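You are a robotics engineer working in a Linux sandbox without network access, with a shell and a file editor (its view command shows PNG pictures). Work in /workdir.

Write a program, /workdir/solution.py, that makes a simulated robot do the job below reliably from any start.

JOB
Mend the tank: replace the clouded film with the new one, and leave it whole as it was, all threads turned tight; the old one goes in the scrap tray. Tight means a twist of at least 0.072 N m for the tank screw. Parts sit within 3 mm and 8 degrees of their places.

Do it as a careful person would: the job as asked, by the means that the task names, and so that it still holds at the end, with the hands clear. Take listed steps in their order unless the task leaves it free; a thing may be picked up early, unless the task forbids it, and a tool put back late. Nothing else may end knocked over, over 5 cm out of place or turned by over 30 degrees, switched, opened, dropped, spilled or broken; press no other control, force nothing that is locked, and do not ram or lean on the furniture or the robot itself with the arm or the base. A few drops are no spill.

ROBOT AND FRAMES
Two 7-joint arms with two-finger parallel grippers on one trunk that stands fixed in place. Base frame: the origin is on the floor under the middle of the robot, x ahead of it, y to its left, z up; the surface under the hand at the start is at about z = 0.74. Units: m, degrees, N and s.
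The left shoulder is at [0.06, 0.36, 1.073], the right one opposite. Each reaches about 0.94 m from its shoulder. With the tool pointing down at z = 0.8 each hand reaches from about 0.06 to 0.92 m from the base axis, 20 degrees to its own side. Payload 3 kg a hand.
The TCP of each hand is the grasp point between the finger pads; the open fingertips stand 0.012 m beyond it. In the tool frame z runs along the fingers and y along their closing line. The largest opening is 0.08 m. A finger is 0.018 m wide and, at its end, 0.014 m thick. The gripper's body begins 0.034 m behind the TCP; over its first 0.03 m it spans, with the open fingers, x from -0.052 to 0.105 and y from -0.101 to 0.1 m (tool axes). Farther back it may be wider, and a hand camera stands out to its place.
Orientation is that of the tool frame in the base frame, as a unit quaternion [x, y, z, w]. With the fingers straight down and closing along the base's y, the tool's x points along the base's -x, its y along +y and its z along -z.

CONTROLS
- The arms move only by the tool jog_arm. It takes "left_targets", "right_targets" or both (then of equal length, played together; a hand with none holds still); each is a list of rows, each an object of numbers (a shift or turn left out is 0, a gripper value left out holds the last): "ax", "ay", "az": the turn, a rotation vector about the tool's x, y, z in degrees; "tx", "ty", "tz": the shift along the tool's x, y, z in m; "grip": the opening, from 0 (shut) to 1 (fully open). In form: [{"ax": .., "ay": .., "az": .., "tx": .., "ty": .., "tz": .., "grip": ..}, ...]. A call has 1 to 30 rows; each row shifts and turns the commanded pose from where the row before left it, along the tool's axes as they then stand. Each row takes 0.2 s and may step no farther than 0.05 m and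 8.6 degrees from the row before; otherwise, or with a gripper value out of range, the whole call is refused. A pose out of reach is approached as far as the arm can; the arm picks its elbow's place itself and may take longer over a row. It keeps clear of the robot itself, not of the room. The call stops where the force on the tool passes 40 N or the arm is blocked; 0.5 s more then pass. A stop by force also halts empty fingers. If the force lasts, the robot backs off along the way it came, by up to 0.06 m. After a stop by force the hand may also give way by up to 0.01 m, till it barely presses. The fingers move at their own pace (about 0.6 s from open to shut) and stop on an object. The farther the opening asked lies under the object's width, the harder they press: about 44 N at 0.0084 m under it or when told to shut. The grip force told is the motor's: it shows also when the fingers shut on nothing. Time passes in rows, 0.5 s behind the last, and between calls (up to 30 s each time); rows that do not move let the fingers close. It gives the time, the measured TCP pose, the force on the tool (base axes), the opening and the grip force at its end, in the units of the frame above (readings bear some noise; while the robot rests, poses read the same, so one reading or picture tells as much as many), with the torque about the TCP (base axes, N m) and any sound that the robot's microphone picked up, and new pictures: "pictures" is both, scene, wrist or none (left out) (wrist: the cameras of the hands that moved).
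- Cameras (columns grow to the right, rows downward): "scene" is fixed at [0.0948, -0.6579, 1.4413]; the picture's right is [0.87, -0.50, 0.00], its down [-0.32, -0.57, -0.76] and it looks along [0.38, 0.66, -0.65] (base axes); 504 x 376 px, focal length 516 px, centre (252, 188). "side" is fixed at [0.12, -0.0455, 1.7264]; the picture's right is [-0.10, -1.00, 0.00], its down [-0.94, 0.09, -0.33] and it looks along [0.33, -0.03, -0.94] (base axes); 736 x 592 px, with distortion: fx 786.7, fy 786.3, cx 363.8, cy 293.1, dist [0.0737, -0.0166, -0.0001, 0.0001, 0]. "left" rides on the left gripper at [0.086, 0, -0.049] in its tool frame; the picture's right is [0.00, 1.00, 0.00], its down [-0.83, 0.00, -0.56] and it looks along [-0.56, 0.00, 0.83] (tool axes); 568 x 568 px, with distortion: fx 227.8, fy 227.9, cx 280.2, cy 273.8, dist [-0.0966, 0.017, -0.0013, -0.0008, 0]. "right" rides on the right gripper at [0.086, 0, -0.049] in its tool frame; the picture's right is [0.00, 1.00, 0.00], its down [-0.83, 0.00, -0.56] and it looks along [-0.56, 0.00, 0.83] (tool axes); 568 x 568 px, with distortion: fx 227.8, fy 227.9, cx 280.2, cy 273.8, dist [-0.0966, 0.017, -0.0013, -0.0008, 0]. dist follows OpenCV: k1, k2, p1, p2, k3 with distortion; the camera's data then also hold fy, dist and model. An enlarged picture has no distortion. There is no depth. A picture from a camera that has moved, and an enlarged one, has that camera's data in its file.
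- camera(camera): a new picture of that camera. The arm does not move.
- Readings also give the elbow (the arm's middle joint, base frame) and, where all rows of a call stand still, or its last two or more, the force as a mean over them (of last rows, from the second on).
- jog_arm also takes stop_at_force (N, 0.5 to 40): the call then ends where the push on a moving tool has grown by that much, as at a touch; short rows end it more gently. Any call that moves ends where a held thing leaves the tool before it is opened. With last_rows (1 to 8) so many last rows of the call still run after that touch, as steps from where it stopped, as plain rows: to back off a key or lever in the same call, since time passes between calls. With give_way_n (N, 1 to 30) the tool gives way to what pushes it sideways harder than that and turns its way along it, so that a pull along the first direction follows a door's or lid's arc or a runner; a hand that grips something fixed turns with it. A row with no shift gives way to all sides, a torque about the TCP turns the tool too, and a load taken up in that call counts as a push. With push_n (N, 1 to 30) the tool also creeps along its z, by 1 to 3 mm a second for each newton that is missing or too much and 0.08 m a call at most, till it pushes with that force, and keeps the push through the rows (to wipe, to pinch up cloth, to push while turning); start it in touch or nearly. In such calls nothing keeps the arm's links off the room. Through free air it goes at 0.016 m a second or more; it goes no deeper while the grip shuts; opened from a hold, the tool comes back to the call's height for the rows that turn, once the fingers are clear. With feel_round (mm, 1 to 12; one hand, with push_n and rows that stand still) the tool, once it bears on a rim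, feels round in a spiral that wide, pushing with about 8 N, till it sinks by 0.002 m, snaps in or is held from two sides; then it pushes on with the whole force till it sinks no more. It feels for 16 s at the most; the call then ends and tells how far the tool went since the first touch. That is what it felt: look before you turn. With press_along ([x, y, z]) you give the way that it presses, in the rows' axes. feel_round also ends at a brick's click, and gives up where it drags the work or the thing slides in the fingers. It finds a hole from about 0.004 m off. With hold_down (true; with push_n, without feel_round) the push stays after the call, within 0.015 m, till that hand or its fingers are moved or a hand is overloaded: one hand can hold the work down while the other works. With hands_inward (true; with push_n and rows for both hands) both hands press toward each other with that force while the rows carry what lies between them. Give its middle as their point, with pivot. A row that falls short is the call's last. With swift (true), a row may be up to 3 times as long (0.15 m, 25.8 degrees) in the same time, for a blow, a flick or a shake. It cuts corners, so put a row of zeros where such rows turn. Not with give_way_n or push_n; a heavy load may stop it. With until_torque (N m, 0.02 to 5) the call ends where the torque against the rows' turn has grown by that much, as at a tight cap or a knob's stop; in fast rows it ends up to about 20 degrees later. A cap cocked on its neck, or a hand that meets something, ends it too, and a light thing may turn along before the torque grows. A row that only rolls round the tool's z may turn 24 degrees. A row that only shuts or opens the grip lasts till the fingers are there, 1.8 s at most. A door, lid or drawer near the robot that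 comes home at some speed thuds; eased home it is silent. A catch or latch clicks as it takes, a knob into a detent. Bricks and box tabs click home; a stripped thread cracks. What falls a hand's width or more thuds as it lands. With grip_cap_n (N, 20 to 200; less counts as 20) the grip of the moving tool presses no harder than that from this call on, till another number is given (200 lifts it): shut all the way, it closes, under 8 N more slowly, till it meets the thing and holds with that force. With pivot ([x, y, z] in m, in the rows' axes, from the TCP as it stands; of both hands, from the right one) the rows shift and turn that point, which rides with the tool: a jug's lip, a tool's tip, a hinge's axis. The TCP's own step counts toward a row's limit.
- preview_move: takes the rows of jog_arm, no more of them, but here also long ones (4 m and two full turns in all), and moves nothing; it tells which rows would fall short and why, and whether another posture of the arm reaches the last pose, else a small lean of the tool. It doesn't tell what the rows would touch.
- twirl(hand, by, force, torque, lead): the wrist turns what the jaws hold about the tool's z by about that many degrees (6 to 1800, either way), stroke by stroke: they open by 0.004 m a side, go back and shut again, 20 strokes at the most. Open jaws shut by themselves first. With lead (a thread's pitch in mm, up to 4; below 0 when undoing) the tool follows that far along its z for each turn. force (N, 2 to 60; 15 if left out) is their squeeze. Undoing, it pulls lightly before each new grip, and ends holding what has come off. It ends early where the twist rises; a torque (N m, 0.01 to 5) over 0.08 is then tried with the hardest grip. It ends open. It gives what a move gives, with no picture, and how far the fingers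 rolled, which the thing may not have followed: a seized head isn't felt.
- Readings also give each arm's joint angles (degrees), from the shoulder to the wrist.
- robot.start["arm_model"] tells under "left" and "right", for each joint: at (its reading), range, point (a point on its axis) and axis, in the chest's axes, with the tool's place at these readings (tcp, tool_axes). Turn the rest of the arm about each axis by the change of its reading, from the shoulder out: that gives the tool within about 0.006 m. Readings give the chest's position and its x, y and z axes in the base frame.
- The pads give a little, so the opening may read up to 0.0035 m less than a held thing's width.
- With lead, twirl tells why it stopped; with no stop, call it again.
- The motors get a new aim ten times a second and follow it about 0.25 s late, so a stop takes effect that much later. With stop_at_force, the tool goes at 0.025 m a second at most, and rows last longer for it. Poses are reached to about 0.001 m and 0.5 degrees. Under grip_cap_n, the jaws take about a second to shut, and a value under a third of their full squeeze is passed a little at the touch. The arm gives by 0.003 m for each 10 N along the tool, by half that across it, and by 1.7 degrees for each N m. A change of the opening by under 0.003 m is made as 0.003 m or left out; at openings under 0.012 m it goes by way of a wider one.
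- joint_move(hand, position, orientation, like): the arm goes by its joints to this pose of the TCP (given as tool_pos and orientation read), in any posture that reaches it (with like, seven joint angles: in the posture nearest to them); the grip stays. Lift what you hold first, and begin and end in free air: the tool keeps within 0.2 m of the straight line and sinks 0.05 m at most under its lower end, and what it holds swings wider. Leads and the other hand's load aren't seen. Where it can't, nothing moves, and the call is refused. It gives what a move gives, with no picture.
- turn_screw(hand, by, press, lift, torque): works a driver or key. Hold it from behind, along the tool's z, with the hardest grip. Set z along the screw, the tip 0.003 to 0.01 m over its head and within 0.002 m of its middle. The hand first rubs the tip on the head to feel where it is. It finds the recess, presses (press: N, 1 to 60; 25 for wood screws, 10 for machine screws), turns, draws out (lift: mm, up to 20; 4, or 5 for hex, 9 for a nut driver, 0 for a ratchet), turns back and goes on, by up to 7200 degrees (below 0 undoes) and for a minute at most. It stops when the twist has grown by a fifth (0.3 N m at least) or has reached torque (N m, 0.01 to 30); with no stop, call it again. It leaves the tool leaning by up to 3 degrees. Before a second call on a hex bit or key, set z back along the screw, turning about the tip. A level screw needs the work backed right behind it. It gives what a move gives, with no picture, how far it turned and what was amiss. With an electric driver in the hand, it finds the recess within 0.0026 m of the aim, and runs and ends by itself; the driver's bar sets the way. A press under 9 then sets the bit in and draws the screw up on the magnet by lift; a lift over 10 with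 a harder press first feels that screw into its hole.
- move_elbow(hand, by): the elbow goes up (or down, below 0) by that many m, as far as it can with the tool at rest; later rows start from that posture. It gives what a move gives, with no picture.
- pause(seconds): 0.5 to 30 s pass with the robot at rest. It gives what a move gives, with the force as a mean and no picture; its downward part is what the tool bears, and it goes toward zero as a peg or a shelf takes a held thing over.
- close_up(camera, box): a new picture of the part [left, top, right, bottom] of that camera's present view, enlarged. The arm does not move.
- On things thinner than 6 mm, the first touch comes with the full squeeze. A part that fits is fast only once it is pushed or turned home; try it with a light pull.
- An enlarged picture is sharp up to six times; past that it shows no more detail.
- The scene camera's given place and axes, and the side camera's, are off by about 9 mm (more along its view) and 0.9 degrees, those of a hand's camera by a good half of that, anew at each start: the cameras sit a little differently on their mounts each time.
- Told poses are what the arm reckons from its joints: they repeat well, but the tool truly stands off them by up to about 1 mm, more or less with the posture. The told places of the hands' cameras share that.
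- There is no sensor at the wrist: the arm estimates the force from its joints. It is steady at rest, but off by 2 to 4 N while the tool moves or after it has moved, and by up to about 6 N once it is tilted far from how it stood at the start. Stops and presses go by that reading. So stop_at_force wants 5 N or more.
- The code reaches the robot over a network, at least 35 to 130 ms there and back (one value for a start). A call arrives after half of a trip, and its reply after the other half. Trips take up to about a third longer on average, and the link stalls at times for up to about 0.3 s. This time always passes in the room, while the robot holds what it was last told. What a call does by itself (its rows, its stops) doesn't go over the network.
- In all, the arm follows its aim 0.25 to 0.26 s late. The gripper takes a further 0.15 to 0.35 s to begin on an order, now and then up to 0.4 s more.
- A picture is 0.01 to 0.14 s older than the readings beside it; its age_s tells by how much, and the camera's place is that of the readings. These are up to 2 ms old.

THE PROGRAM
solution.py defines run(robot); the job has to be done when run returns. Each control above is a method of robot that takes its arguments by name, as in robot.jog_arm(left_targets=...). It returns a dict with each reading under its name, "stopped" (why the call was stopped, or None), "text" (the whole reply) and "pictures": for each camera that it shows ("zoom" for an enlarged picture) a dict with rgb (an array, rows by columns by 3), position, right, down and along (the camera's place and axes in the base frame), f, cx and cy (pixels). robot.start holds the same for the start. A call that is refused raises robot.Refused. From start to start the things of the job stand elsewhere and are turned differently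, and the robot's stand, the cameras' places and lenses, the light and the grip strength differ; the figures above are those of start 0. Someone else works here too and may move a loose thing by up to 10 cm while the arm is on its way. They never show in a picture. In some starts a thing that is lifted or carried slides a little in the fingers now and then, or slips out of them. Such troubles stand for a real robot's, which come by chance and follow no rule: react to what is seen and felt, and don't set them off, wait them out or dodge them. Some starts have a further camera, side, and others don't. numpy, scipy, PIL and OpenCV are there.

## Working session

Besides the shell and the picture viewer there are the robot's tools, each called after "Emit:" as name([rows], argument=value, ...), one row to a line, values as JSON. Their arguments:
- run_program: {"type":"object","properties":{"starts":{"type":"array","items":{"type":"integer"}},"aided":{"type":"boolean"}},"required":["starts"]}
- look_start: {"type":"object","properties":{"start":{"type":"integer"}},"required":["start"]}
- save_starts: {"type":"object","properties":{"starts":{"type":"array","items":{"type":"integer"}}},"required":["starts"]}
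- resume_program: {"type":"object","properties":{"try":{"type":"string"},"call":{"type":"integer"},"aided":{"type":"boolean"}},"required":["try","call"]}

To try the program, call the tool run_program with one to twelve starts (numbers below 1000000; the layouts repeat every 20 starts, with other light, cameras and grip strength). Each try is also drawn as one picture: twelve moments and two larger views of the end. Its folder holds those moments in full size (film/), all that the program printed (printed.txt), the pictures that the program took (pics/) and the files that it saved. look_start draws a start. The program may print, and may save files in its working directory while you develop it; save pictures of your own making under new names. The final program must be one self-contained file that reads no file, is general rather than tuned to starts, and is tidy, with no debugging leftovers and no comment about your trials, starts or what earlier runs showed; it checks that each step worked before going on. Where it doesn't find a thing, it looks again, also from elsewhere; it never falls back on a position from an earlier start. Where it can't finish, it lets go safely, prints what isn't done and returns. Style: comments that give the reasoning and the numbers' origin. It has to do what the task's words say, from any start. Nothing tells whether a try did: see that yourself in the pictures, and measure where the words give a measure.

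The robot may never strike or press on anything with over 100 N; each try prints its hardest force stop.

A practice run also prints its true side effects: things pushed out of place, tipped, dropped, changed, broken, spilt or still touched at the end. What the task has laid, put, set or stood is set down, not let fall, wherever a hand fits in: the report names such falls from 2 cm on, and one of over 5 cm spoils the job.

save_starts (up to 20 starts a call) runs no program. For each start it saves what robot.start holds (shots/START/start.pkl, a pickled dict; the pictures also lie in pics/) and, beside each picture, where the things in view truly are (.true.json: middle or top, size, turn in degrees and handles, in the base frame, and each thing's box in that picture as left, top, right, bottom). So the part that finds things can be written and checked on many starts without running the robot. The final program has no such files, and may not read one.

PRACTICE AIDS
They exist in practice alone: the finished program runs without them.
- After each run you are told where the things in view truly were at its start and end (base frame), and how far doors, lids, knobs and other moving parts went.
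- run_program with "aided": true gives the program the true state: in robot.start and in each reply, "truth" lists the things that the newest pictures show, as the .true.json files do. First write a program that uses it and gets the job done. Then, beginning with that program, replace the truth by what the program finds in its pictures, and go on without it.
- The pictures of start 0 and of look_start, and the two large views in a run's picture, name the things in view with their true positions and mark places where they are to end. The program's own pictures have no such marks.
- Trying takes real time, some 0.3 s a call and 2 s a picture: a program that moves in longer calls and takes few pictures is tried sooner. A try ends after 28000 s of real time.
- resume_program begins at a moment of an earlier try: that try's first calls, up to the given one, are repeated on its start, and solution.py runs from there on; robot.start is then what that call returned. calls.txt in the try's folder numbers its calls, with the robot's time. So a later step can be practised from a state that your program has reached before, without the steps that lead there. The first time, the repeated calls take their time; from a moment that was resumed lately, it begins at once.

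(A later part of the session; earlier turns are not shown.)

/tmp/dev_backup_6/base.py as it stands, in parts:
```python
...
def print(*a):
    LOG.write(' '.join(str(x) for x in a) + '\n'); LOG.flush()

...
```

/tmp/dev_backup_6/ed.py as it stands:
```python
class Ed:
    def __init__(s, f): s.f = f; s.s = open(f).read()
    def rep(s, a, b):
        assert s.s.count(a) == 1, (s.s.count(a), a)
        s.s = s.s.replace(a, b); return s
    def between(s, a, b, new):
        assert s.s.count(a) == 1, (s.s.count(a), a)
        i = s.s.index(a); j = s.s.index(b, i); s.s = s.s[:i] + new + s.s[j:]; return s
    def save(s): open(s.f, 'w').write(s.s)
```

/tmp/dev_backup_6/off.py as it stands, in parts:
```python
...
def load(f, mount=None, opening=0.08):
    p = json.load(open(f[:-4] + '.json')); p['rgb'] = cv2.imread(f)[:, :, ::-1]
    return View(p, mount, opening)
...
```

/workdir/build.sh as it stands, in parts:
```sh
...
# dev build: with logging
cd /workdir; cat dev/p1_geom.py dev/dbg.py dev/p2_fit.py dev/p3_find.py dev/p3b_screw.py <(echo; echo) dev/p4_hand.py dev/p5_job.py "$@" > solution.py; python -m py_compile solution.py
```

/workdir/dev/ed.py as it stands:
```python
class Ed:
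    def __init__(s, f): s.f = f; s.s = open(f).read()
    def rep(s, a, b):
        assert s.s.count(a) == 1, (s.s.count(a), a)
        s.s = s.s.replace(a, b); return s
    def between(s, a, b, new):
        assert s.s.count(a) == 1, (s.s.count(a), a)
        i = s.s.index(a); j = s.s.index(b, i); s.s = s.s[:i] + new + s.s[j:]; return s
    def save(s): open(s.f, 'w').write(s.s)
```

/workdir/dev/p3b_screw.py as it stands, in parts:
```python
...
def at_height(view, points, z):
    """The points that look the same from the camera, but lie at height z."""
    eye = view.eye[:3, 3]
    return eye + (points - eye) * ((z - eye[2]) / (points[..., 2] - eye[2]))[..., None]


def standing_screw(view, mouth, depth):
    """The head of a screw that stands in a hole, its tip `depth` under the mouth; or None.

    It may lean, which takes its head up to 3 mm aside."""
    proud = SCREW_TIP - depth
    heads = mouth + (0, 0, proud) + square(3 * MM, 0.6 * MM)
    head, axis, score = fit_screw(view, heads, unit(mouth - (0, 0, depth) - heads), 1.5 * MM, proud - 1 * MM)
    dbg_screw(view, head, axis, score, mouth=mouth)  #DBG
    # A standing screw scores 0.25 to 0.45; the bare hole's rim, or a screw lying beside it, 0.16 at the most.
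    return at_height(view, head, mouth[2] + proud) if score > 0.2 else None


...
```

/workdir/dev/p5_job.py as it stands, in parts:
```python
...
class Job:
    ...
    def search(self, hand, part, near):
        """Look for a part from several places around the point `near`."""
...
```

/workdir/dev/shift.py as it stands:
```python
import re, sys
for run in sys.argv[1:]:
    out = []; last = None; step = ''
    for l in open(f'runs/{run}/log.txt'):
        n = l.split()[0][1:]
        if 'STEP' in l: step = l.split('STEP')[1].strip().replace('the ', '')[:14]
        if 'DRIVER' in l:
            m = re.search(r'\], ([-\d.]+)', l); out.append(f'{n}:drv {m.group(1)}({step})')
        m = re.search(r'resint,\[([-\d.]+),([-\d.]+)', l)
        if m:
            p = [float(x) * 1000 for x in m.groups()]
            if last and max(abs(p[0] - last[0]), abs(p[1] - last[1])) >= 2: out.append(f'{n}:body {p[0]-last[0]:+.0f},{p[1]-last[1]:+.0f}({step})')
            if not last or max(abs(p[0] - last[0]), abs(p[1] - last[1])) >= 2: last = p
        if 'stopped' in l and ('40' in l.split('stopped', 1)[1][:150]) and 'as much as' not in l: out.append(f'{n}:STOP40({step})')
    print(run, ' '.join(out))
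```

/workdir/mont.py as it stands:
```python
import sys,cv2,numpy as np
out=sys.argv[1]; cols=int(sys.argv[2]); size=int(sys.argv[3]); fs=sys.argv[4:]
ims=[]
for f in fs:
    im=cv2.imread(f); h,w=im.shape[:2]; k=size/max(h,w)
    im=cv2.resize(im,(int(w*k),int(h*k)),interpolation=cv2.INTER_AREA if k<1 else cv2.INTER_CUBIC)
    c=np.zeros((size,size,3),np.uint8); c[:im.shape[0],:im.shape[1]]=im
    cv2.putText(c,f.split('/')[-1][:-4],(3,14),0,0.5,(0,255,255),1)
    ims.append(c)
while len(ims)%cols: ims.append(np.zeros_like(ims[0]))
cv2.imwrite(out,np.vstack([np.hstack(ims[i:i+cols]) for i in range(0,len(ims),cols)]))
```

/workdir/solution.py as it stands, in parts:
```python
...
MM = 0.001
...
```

```bash
cd /workdir; cat > dev/margins.py <<'EOF'
import re, sys, collections, numpy as np
S = collections.defaultdict(list); H = []; SC = []; J = []; taps = collections.Counter()
for run in sys.argv[1:]:
    for l in open(f'runs/{run}/log.txt'):
        m = re.search(r'^\[(\d+) .*fit (\w+) share ([\d.]+)', l)
        if m: S[m.group(2)].append((float(m.group(3)), run[9:] + '@' + m.group(1)))
        m = re.search(r'^\[(\d+) .*HOLE score ([-\d.]+)', l)
        if m: H.append((float(m.group(2)), run[9:] + '@' + m.group(1)))
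        m = re.search(r'^\[(\d+) .*SCREW score ([-\d.]+)', l)
        if m: SC.append((float(m.group(2)), run[9:] + '@' + m.group(1)))
        m = re.search(r'J7 ([-\d.]+)', l)
        if m: J.append(float(m.group(1)))
        m = re.search(r'TAP (\(.*\)) aim ([\d.]+)', l)
        if m: taps[(float(m.group(2)) > 5, m.group(1) == '(0, 0, 0)')] += 1
for k, v in S.items(): print(k, len(v), ' '.join('%.2f:%s' % x for x in sorted(v)[:7]))
print('hole empty max', sorted(h for h in H if h[0] <= 0.2)[-4:], 'full min', sorted(h for h in H if h[0] > 0.2)[:4])
print('held min', sorted(SC)[:4], 'J7', min(J), max(J), 'taps(deep, first)', dict(taps))
EOF
python dev/margins.py $(cd runs; ls -d 037* 041*); n=$(grep -n "not seen in the hand" runs/041_start44/log.txt | cut -d: -f1); sed -n "$((n-14)),$((n+14))p" runs/041_start44/log.txt | sed -E 's/ +/ /g; s/M \[[^]]*\] //; s/paint.*//; s/J7.*//; s/\[ /[/g; s/err \[[^]]*\] //; s/\((tanksc|film|bluecl|resint),[^)]*\),?//g' | cut -c1-150;  python dev/shift.py 041_start44
```

```text
clamp_ring 1115 0.73:35@42 0.74:38@355 0.74:40@45 0.75:20@42 0.76:39@23 0.77:20@42 0.77:35@8
scrap_tray 52 1.00:20@161 1.00:20@163 1.00:20@187 1.00:20@189 1.00:21@165 1.00:21@191 1.00:22@166
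clouded_film 127 0.60:44@178 0.61:44@176 0.64:37@179 0.86:34@182 0.86:39@185 0.86:45@186 0.87:34@186
new_film 180 0.31:21@205 0.32:21@209 0.85:20@344 0.86:22@212 0.87:40@215 0.89:40@218 0.90:21@214
tank_body 25 0.86:48@202 0.93:37@204 0.95:21@201 0.95:21@218 0.95:26@200 0.96:38@203 0.96:40@205
screw_strip 218 0.74:37@329 0.76:40@316 0.80:37@487 0.80:39@313 0.80:40@371 0.80:46@311 0.81:26@324
hole empty max [(0.14, '20@541'), (0.15, '20@528'), (0.16, '20@502'), (0.16, '30@314')] full min [(0.24, '44@266'), (0.25, '26@355'), (0.25, '26@431'), (0.25, '26@468')]
held min [(0.42, '26@350'), (0.43, '48@292'), (0.44, '48@284'), (0.45, '40@308')] J7 -209.0 115.2 taps(deep, first) {(False, True): 189, (True, True): 189, (False, False): 35, (True, False): 20}
[161 416] l 17 at [380.2 373.9 1049.9] yaw 0 F [1.9 0. 3. ] open 30.4/0 
[161 416] GRIPS [(-90, np.float64(1.0)), (90, np.float64(0.02))]
[162 418] r 9 at [551.3 -225.8 969.1] yaw 0 F [-0.5 -0.5 -0.1] open 80.1/0 
[166 420] fit scrap_tray share 1.00 pose [552.2 -255.6 771.54] head -0.46 tilt 0.27 moved [-0.8 -1.6 0.54 0.03 -0.27 -0.46] 
[167 422] r 1 at [551.2 -226.1 969.2] yaw 0 F [-0.4 -0.5 0. ] open 39.9/0 
[168 425] r 14 at [582.1 -125.3 811.7] yaw -90 F [-0.6 -0.2 -0.1] open 39.9/0 
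[170 426] fit clouded_film share 0.99 pose [583.87 -25.14 779.37] head 89.60 tilt 0.40 moved [0.65 -2.13 1.24 0.23 0.33 -0.24] 
[171 427] r 1 at [583.7 -124.8 803.3] yaw -90 F [-0.1 -0.2 0.2] open 39.9/0 
[172 430] r 8 {'stop_at_force': 8} at [583.2 -124.3 788.1] yaw -90 F [0.5 -0.2 -0.2] open 39.9/0 
[173 431] r 1 at [582.1 -124. 787.7] yaw -90 F [-2.2 -0.9 -0.7] open 25.5/32 
[174 432] r 6 {'stop_at_force': 15} at [583.6 -124.9 811.6] yaw -90 F [0.1 -0.3 -1.5] open 26.6/0 
[176 433] truth [(clouded,[0.583,-0.027,0.79],-91.0,5)]
[176 433] fit clouded_film share 0.61 pose [586.68 -26.39 799.07] head 89.28 tilt 0.61 moved [-0.99 -2.37 -3.18 0.31 0.65 -0.31] 
[178 435] fit clouded_film share 0.60 pose [587.79 -19.03 814.24] head 88.71 tilt 4.74 moved [6.4 -3.64 12.19 0.75 -4.61 -0.86] 
[178 435] PRINT the clouded film is not seen in the hand; looking again
[179 436] r 1 at [583.4 -124.9 811.4] yaw -90 F [0.2 -0.3 -1.5] open 39.9/0 
[180 437] r 1 at [583.4 -125. 850.8] yaw -90 F [0. -0.4 -0.6] open 39.9/0 
[182 438] fit clouded_film share 0.99 pose [585.55 -25.84 786.65] head 88.64 tilt 4.56 moved [-0.05 -3.81 8.53 0.52 -4.53 -1.18] 
[183 442] r 16 at [552.4 -255.8 969.4] yaw 0 F [0.2 -0.2 -1.6] open 39.9/0 
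[187 444] fit scrap_tray share 1.00 pose [553.01 -255.33 771.34] head -0.43 tilt 0.31 moved [0.01 -1.33 0.34 -0.03 -0.31 -0.43] 
[187 444] GRIPS [(-91, np.float64(1.02)), (89, np.float64(0.01))]
[188 446] r 3 at [552.2 -255.8 970.5] yaw 0 F [-0.2 0.3 -1.9] open 39.9/0 
[192 448] fit scrap_tray share 1.00 pose [552.88 -255.52 771.42] head -0.43 tilt 0.31 moved [-0.12 -1.52 0.42 -0.03 -0.31 -0.43] 
[193 449] r 1 at [552.3 -255.7 970.4] yaw 0 F [-0.1 0.3 -1.8] open 39.9/0 
[194 453] r 14 at [583.4 -125.8 813. ] yaw -92 F [-0.9 -0.4 0.4] open 39.9/0 
[196 454] fit clouded_film share 0.99 pose [585.6 -25.73 786.73] head 88.72 tilt 4.47 moved [0.11 -0.05 0.06 -0.11 0.08 0.08] 
[197 455] r 1 at [583.5 -127. 802.1] yaw -91 F [0.1 -0.7 0. ] open 39.9/0 
[198 457] r 7 {'stop_at_force': 8} at [583.7 -125.8 787.9] yaw -91 F [0.2 -0.8 1.1] open 39.9/0 
[199 458] r 1 at [582.6 -125.7 787.3] yaw -91 F [-2.6 -0.4 0.5] open 25.5/32 
041_start44 4:drv 95.0(find tank) 202:body +2,-1(put clouded fi) 339:STOP40(take screws ou)
```

View /workdir/runs/041_start44/film.png

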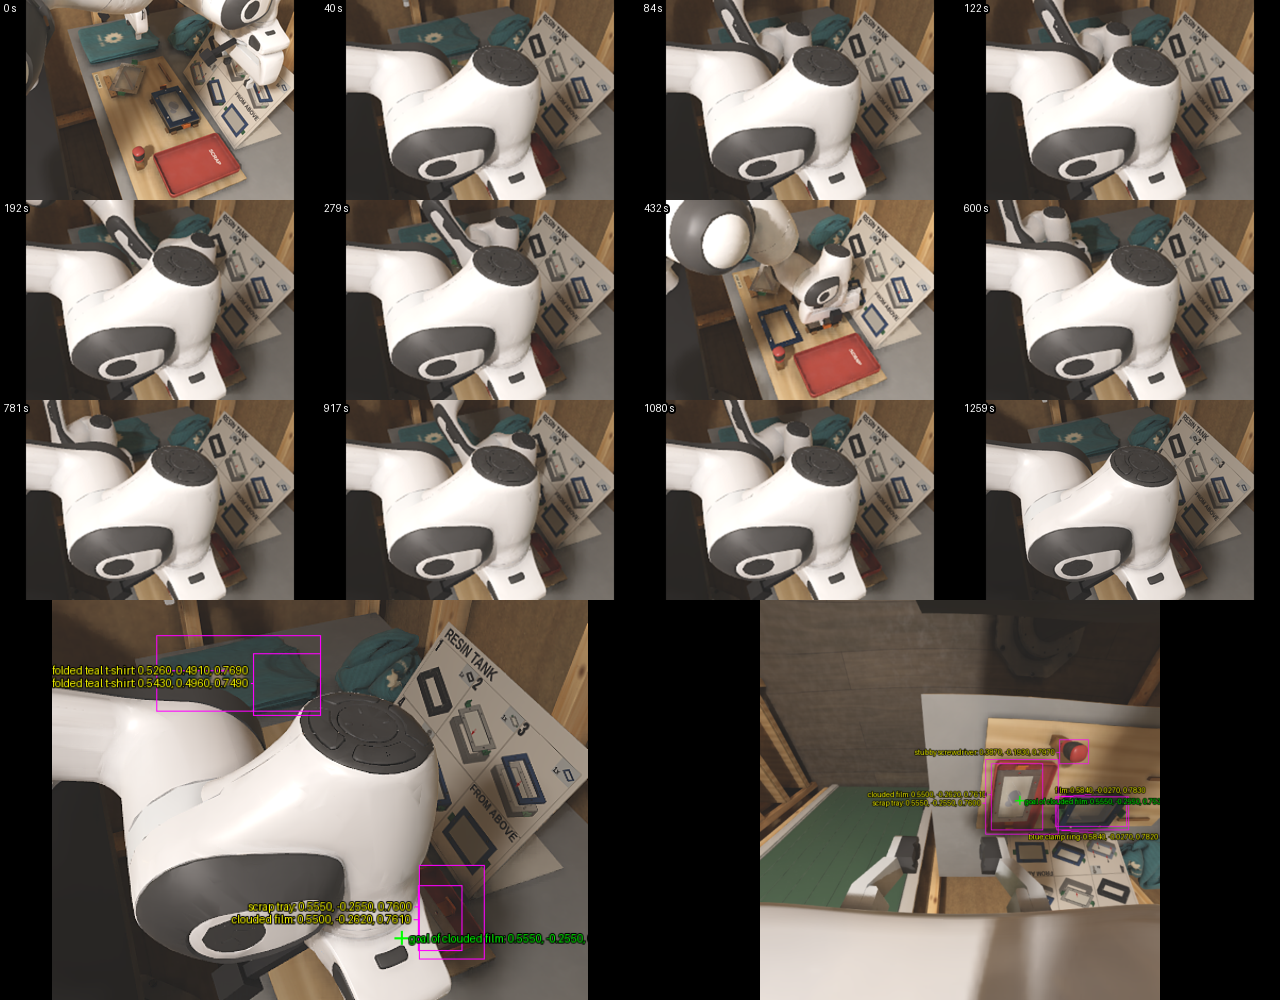

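```bash
cd /workdir && python - <<'EOF'
import re, glob, numpy as np, json
rows = []
for f in glob.glob('runs/037*/log.txt') + glob.glob('runs/041*/log.txt'):
    step = ''
    for l in open(f):
        if 'STEP' in l: step = l.split('STEP')[1].strip()
        m = re.search(r'^\[(\d+) .*HOLE score ([-\d.]+) off \[(.*?)\] axis \[(.*?)\]', l)
        if m: rows.append((float(m.group(2)), *map(float, m.group(3).split()), *map(float, m.group(4).split())))
R = np.array(rows)
np.set_printoptions(precision=2, suppress=True, linewidth=200)
for name, sel in (('full', R[:, 0] > 0.2), ('doubt', (R[:, 0] <= 0.2) & (R[:, 0] > 0.04)), ('empty', R[:, 0] <= 0.04)):
    print(name, sel.sum()); print(np.percentile(R[sel], [0, 2, 50, 98, 100], axis=0))
import pickle
st = pickle.load(open('shots/0/start.pkl', 'rb')); print([j['range'] for j in st['arm_model']['left']['joints']] if 'joints' in st['arm_model']['left'] else str(st['arm_model']['left'])[:600])
EOF
grep -h -E "J7 -20[0-9]" runs/037*/log.txt runs/041*/log.txt | sed -E 's/ +/ /g' | cut -c1-170 | head -5; python mont.py v/a.png 4 380 runs/041_start44/fit_266_screw.jpg runs/037_start26/fit_355_screw.jpg runs/037_start26/fit_431_screw.jpg runs/037_start26/fit_468_screw.jpg
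```

```text
full 566
[[ 0.24 -2.14 -1.59  5.46 -0.14 -0.04 -1.  ]
 [ 0.27 -0.99 -0.07  5.63 -0.03 -0.01 -1.  ]
 [ 0.35  0.12  0.91  7.86  0.    0.01 -1.  ]
 [ 0.43  0.99  1.83 10.89  0.06  0.05 -1.  ]
 [ 0.45  1.84  2.66 11.19  0.16  0.2  -0.98]]
doubt 24
[[ 0.07 -0.64  1.76  0.85 -0.29 -0.26 -1.  ]
 [ 0.07 -0.58  1.82  0.97 -0.2  -0.26 -1.  ]
 [ 0.13 -0.12  2.98  2.23  0.07 -0.11 -0.99]
 [ 0.16  0.14  4.46  5.66  0.24  0.06 -0.95]
 [ 0.16  0.14  4.77  6.9   0.25  0.12 -0.95]]
empty 180
[[-0.06 -1.54 -1.53  3.38 -0.36 -0.37 -1.  ]
 [-0.06 -1.22 -0.62  3.71 -0.34 -0.27 -1.  ]
 [-0.04  0.16  1.31  5.14  0.    0.06 -0.97]
 [ 0.    4.75  2.41  7.48  0.27  0.37 -0.89]
 [ 0.01  4.89  2.95  9.15  0.4   0.55 -0.83]]
{'at': [13.82, 10.64, 4.98, 110.99, -1.09, 58.47, 19.34], 'range': [[-164.0, 164.0], [-99.0, 99.0], [-164.0, 164.0], [6.0, 174.0], [-164.0, 164.0], [-33.0, 179.0], [-209.0, 119.0]], 'point': [[0.06, 0.36, 0.0], [0.06, 0.36, 0.0], [0.1167, 0.3461, 0.3106], [0.1934, 0.3198, 0.2954], [0.5435, 0.199, 0.1645], [0.5435, 0.199, 0.1645], [0.6264, 0.17, 0.0574]], 'axis': [[0.0, 0.0, -1.0], [0.2389, 0.971, 0.0], [-0.1794, 0.0441, -0.9828], [0.3208, 0.947, -0.016], [-0.8041, 0.2812, 0.5238], [0.3302, 0.9439, 0.0001], [0.0009, -0.0004, 1.0]], 'slides': [False, False, False, False, False, False, False], 't
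[213 503] l 17 {'stop_at_force': 9} at [528.9 227.9 813.5] yaw -180 err [ 1.1 -0.53 1.01 -0.14 -0.05 -0.09] F [-0.3 -1.2 -1. ] M [ 0.29 -0.11 0.06] open 3.6/24 J7 -208.6 
[214 504] l 1 {'stop_at_force': 9} at [526.7 228.8 812.3] yaw -180 err [-1.1 0.37 -0.19 -0.26 -0.05 0.03] F [ 0.8 -0.7 -2.2] M [0.17 0.19 0. ] open 3.6/24 J7 -208.9 
[217 506] l 1 at [527.3 228.6 809.6] yaw -180 err [-0.58 -0.65 -0.41 -0.02 -0.06 0.03] F [ 0.2 -0.9 -1.1] M [0.38 0.05 0.03] open 3.6/24 J7 -208.8 
[218 509] l 11 {'stop_at_force': 8} at [527.8 228.7 790.2] yaw -180 err [-0.08 -0.55 0.69 -0.02 0.17 0.03] F [ 0.3 -1.5 2.4] M [0.15 0.18 0. ] open 3.6/24 J7 -208.6 
[221 512] l 1 at [528. 228.8 790.1] yaw -180 err [ 0.12 -0.45 0.59 -0.13 0.17 0.15] F [ 1.1 -1.6 2.9] M [0.24 0.07 0. ] open 11.8/0 J7 -208.7 
```

View /workdir/v/a.png

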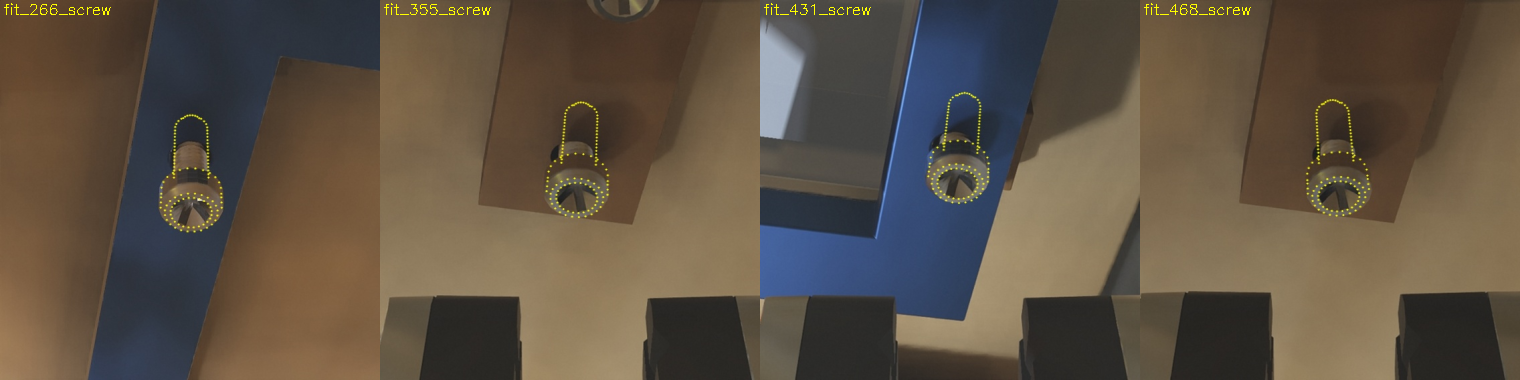

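```bash
cd /workdir && python - <<'EOF'
import sys; sys.path.insert(0,'dev')
from ed import Ed
Ed('dev/p3b_screw.py').rep("""    # A standing screw scores 0.25 to 0.45; the bare hole's rim, or a screw lying beside it, 0.16 at the most.
    return at_height(view, head, mouth[2] + proud) if score > 0.2 else None
""", """    head = at_height(view, head, mouth[2] + proud)
    # A head scores 0.25 to 0.45.  The bare hole's rim can pass for its recess, but 5 mm or more aside.
    return head if score > 0.16 and np.linalg.norm((head - mouth)[:2]) < 4 * MM else None
""").save()
EOF
cat > dev/p0_doc.py <<'EOF'
"""Mend the resin tank: swap the clouded film for the new one, and screw the clamp ring down again.

The tank is a stack of body, film and clamp ring, located by two pins and held by four screws.
Everything is found with the hand cameras, whose mounts are first calibrated on the ring: colour
gives a part's rough place, and a fit of its edges in a close-up gives its pose to about 0.5 mm.

The left hand turns the screws by their heads, parks the ring, fits the new film and puts ring and
screws back; the right hand lays the clouded film in the scrap tray.  Each step is checked by eye
or by touch, and a thing that has slipped or been moved is looked for and taken again.
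"""
EOF
cat > final.sh <<'EOF'
#!/bin/bash
# the clean build
cd /workdir; python - <<'PY'
import re
parts = [open(f'dev/{n}.py').read() for n in ('p1_geom', 'p2_fit', 'p3_find', 'p3b_screw', 'p4_hand', 'p5_job')]
text = open('dev/p0_doc.py').read() + '\n\n\n'.join(p.strip('\n') for p in parts) + '\n'
text = ''.join(l for l in text.splitlines(True) if not l.rstrip().endswith('#DBG'))
assert not re.search(r'dbg|DBG|keep\(view|Counted', text)
open('solution.py', 'w').write(text)
PY
python -m py_compile solution.py; python -m pyflakes solution.py 2>/dev/null; wc solution.py; awk 'length > 120' solution.py | wc -l
EOF
chmod +x final.sh; ./final.sh; awk 'length > 120 {print FILENAME": "FNR": "length}' solution.py | tr '\n' ' '; cp solution.py /tmp/final_v1.py; ./build.sh
python - <<'EOF'
import re, glob, numpy as np
rows = []
for f in glob.glob('/workdir/runs/037*/log.txt') + glob.glob('/workdir/runs/041*/log.txt'):
    step = ''
    for l in open(f):
        m = re.search(r'^\[(\d+) .*HOLE score ([-\d.]+) off \[(.*?)\] axis \[(.*?)\]', l)
        if m:
            s = float(m.group(2)); x, y, z = map(float, m.group(3).split())
            if s > 0.2:
                proud = min((5.4, 7.3, 9.3), key=lambda p: abs(z - 0.7 - p)); rows.append(np.hypot(x, y + (proud - z) * 0.95))
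print(np.percentile(rows, [50, 90, 99, 100]))
EOF
```

```text
 1598 10732 80003 solution.py
6
solution.py: 612: 122 solution.py: 708: 126 solution.py: 897: 121 solution.py: 1011: 123 solution.py: 1359: 130 solution.py: 1420: 121 [0.57811766 1.10433458 1.8425769  2.84685901]
```

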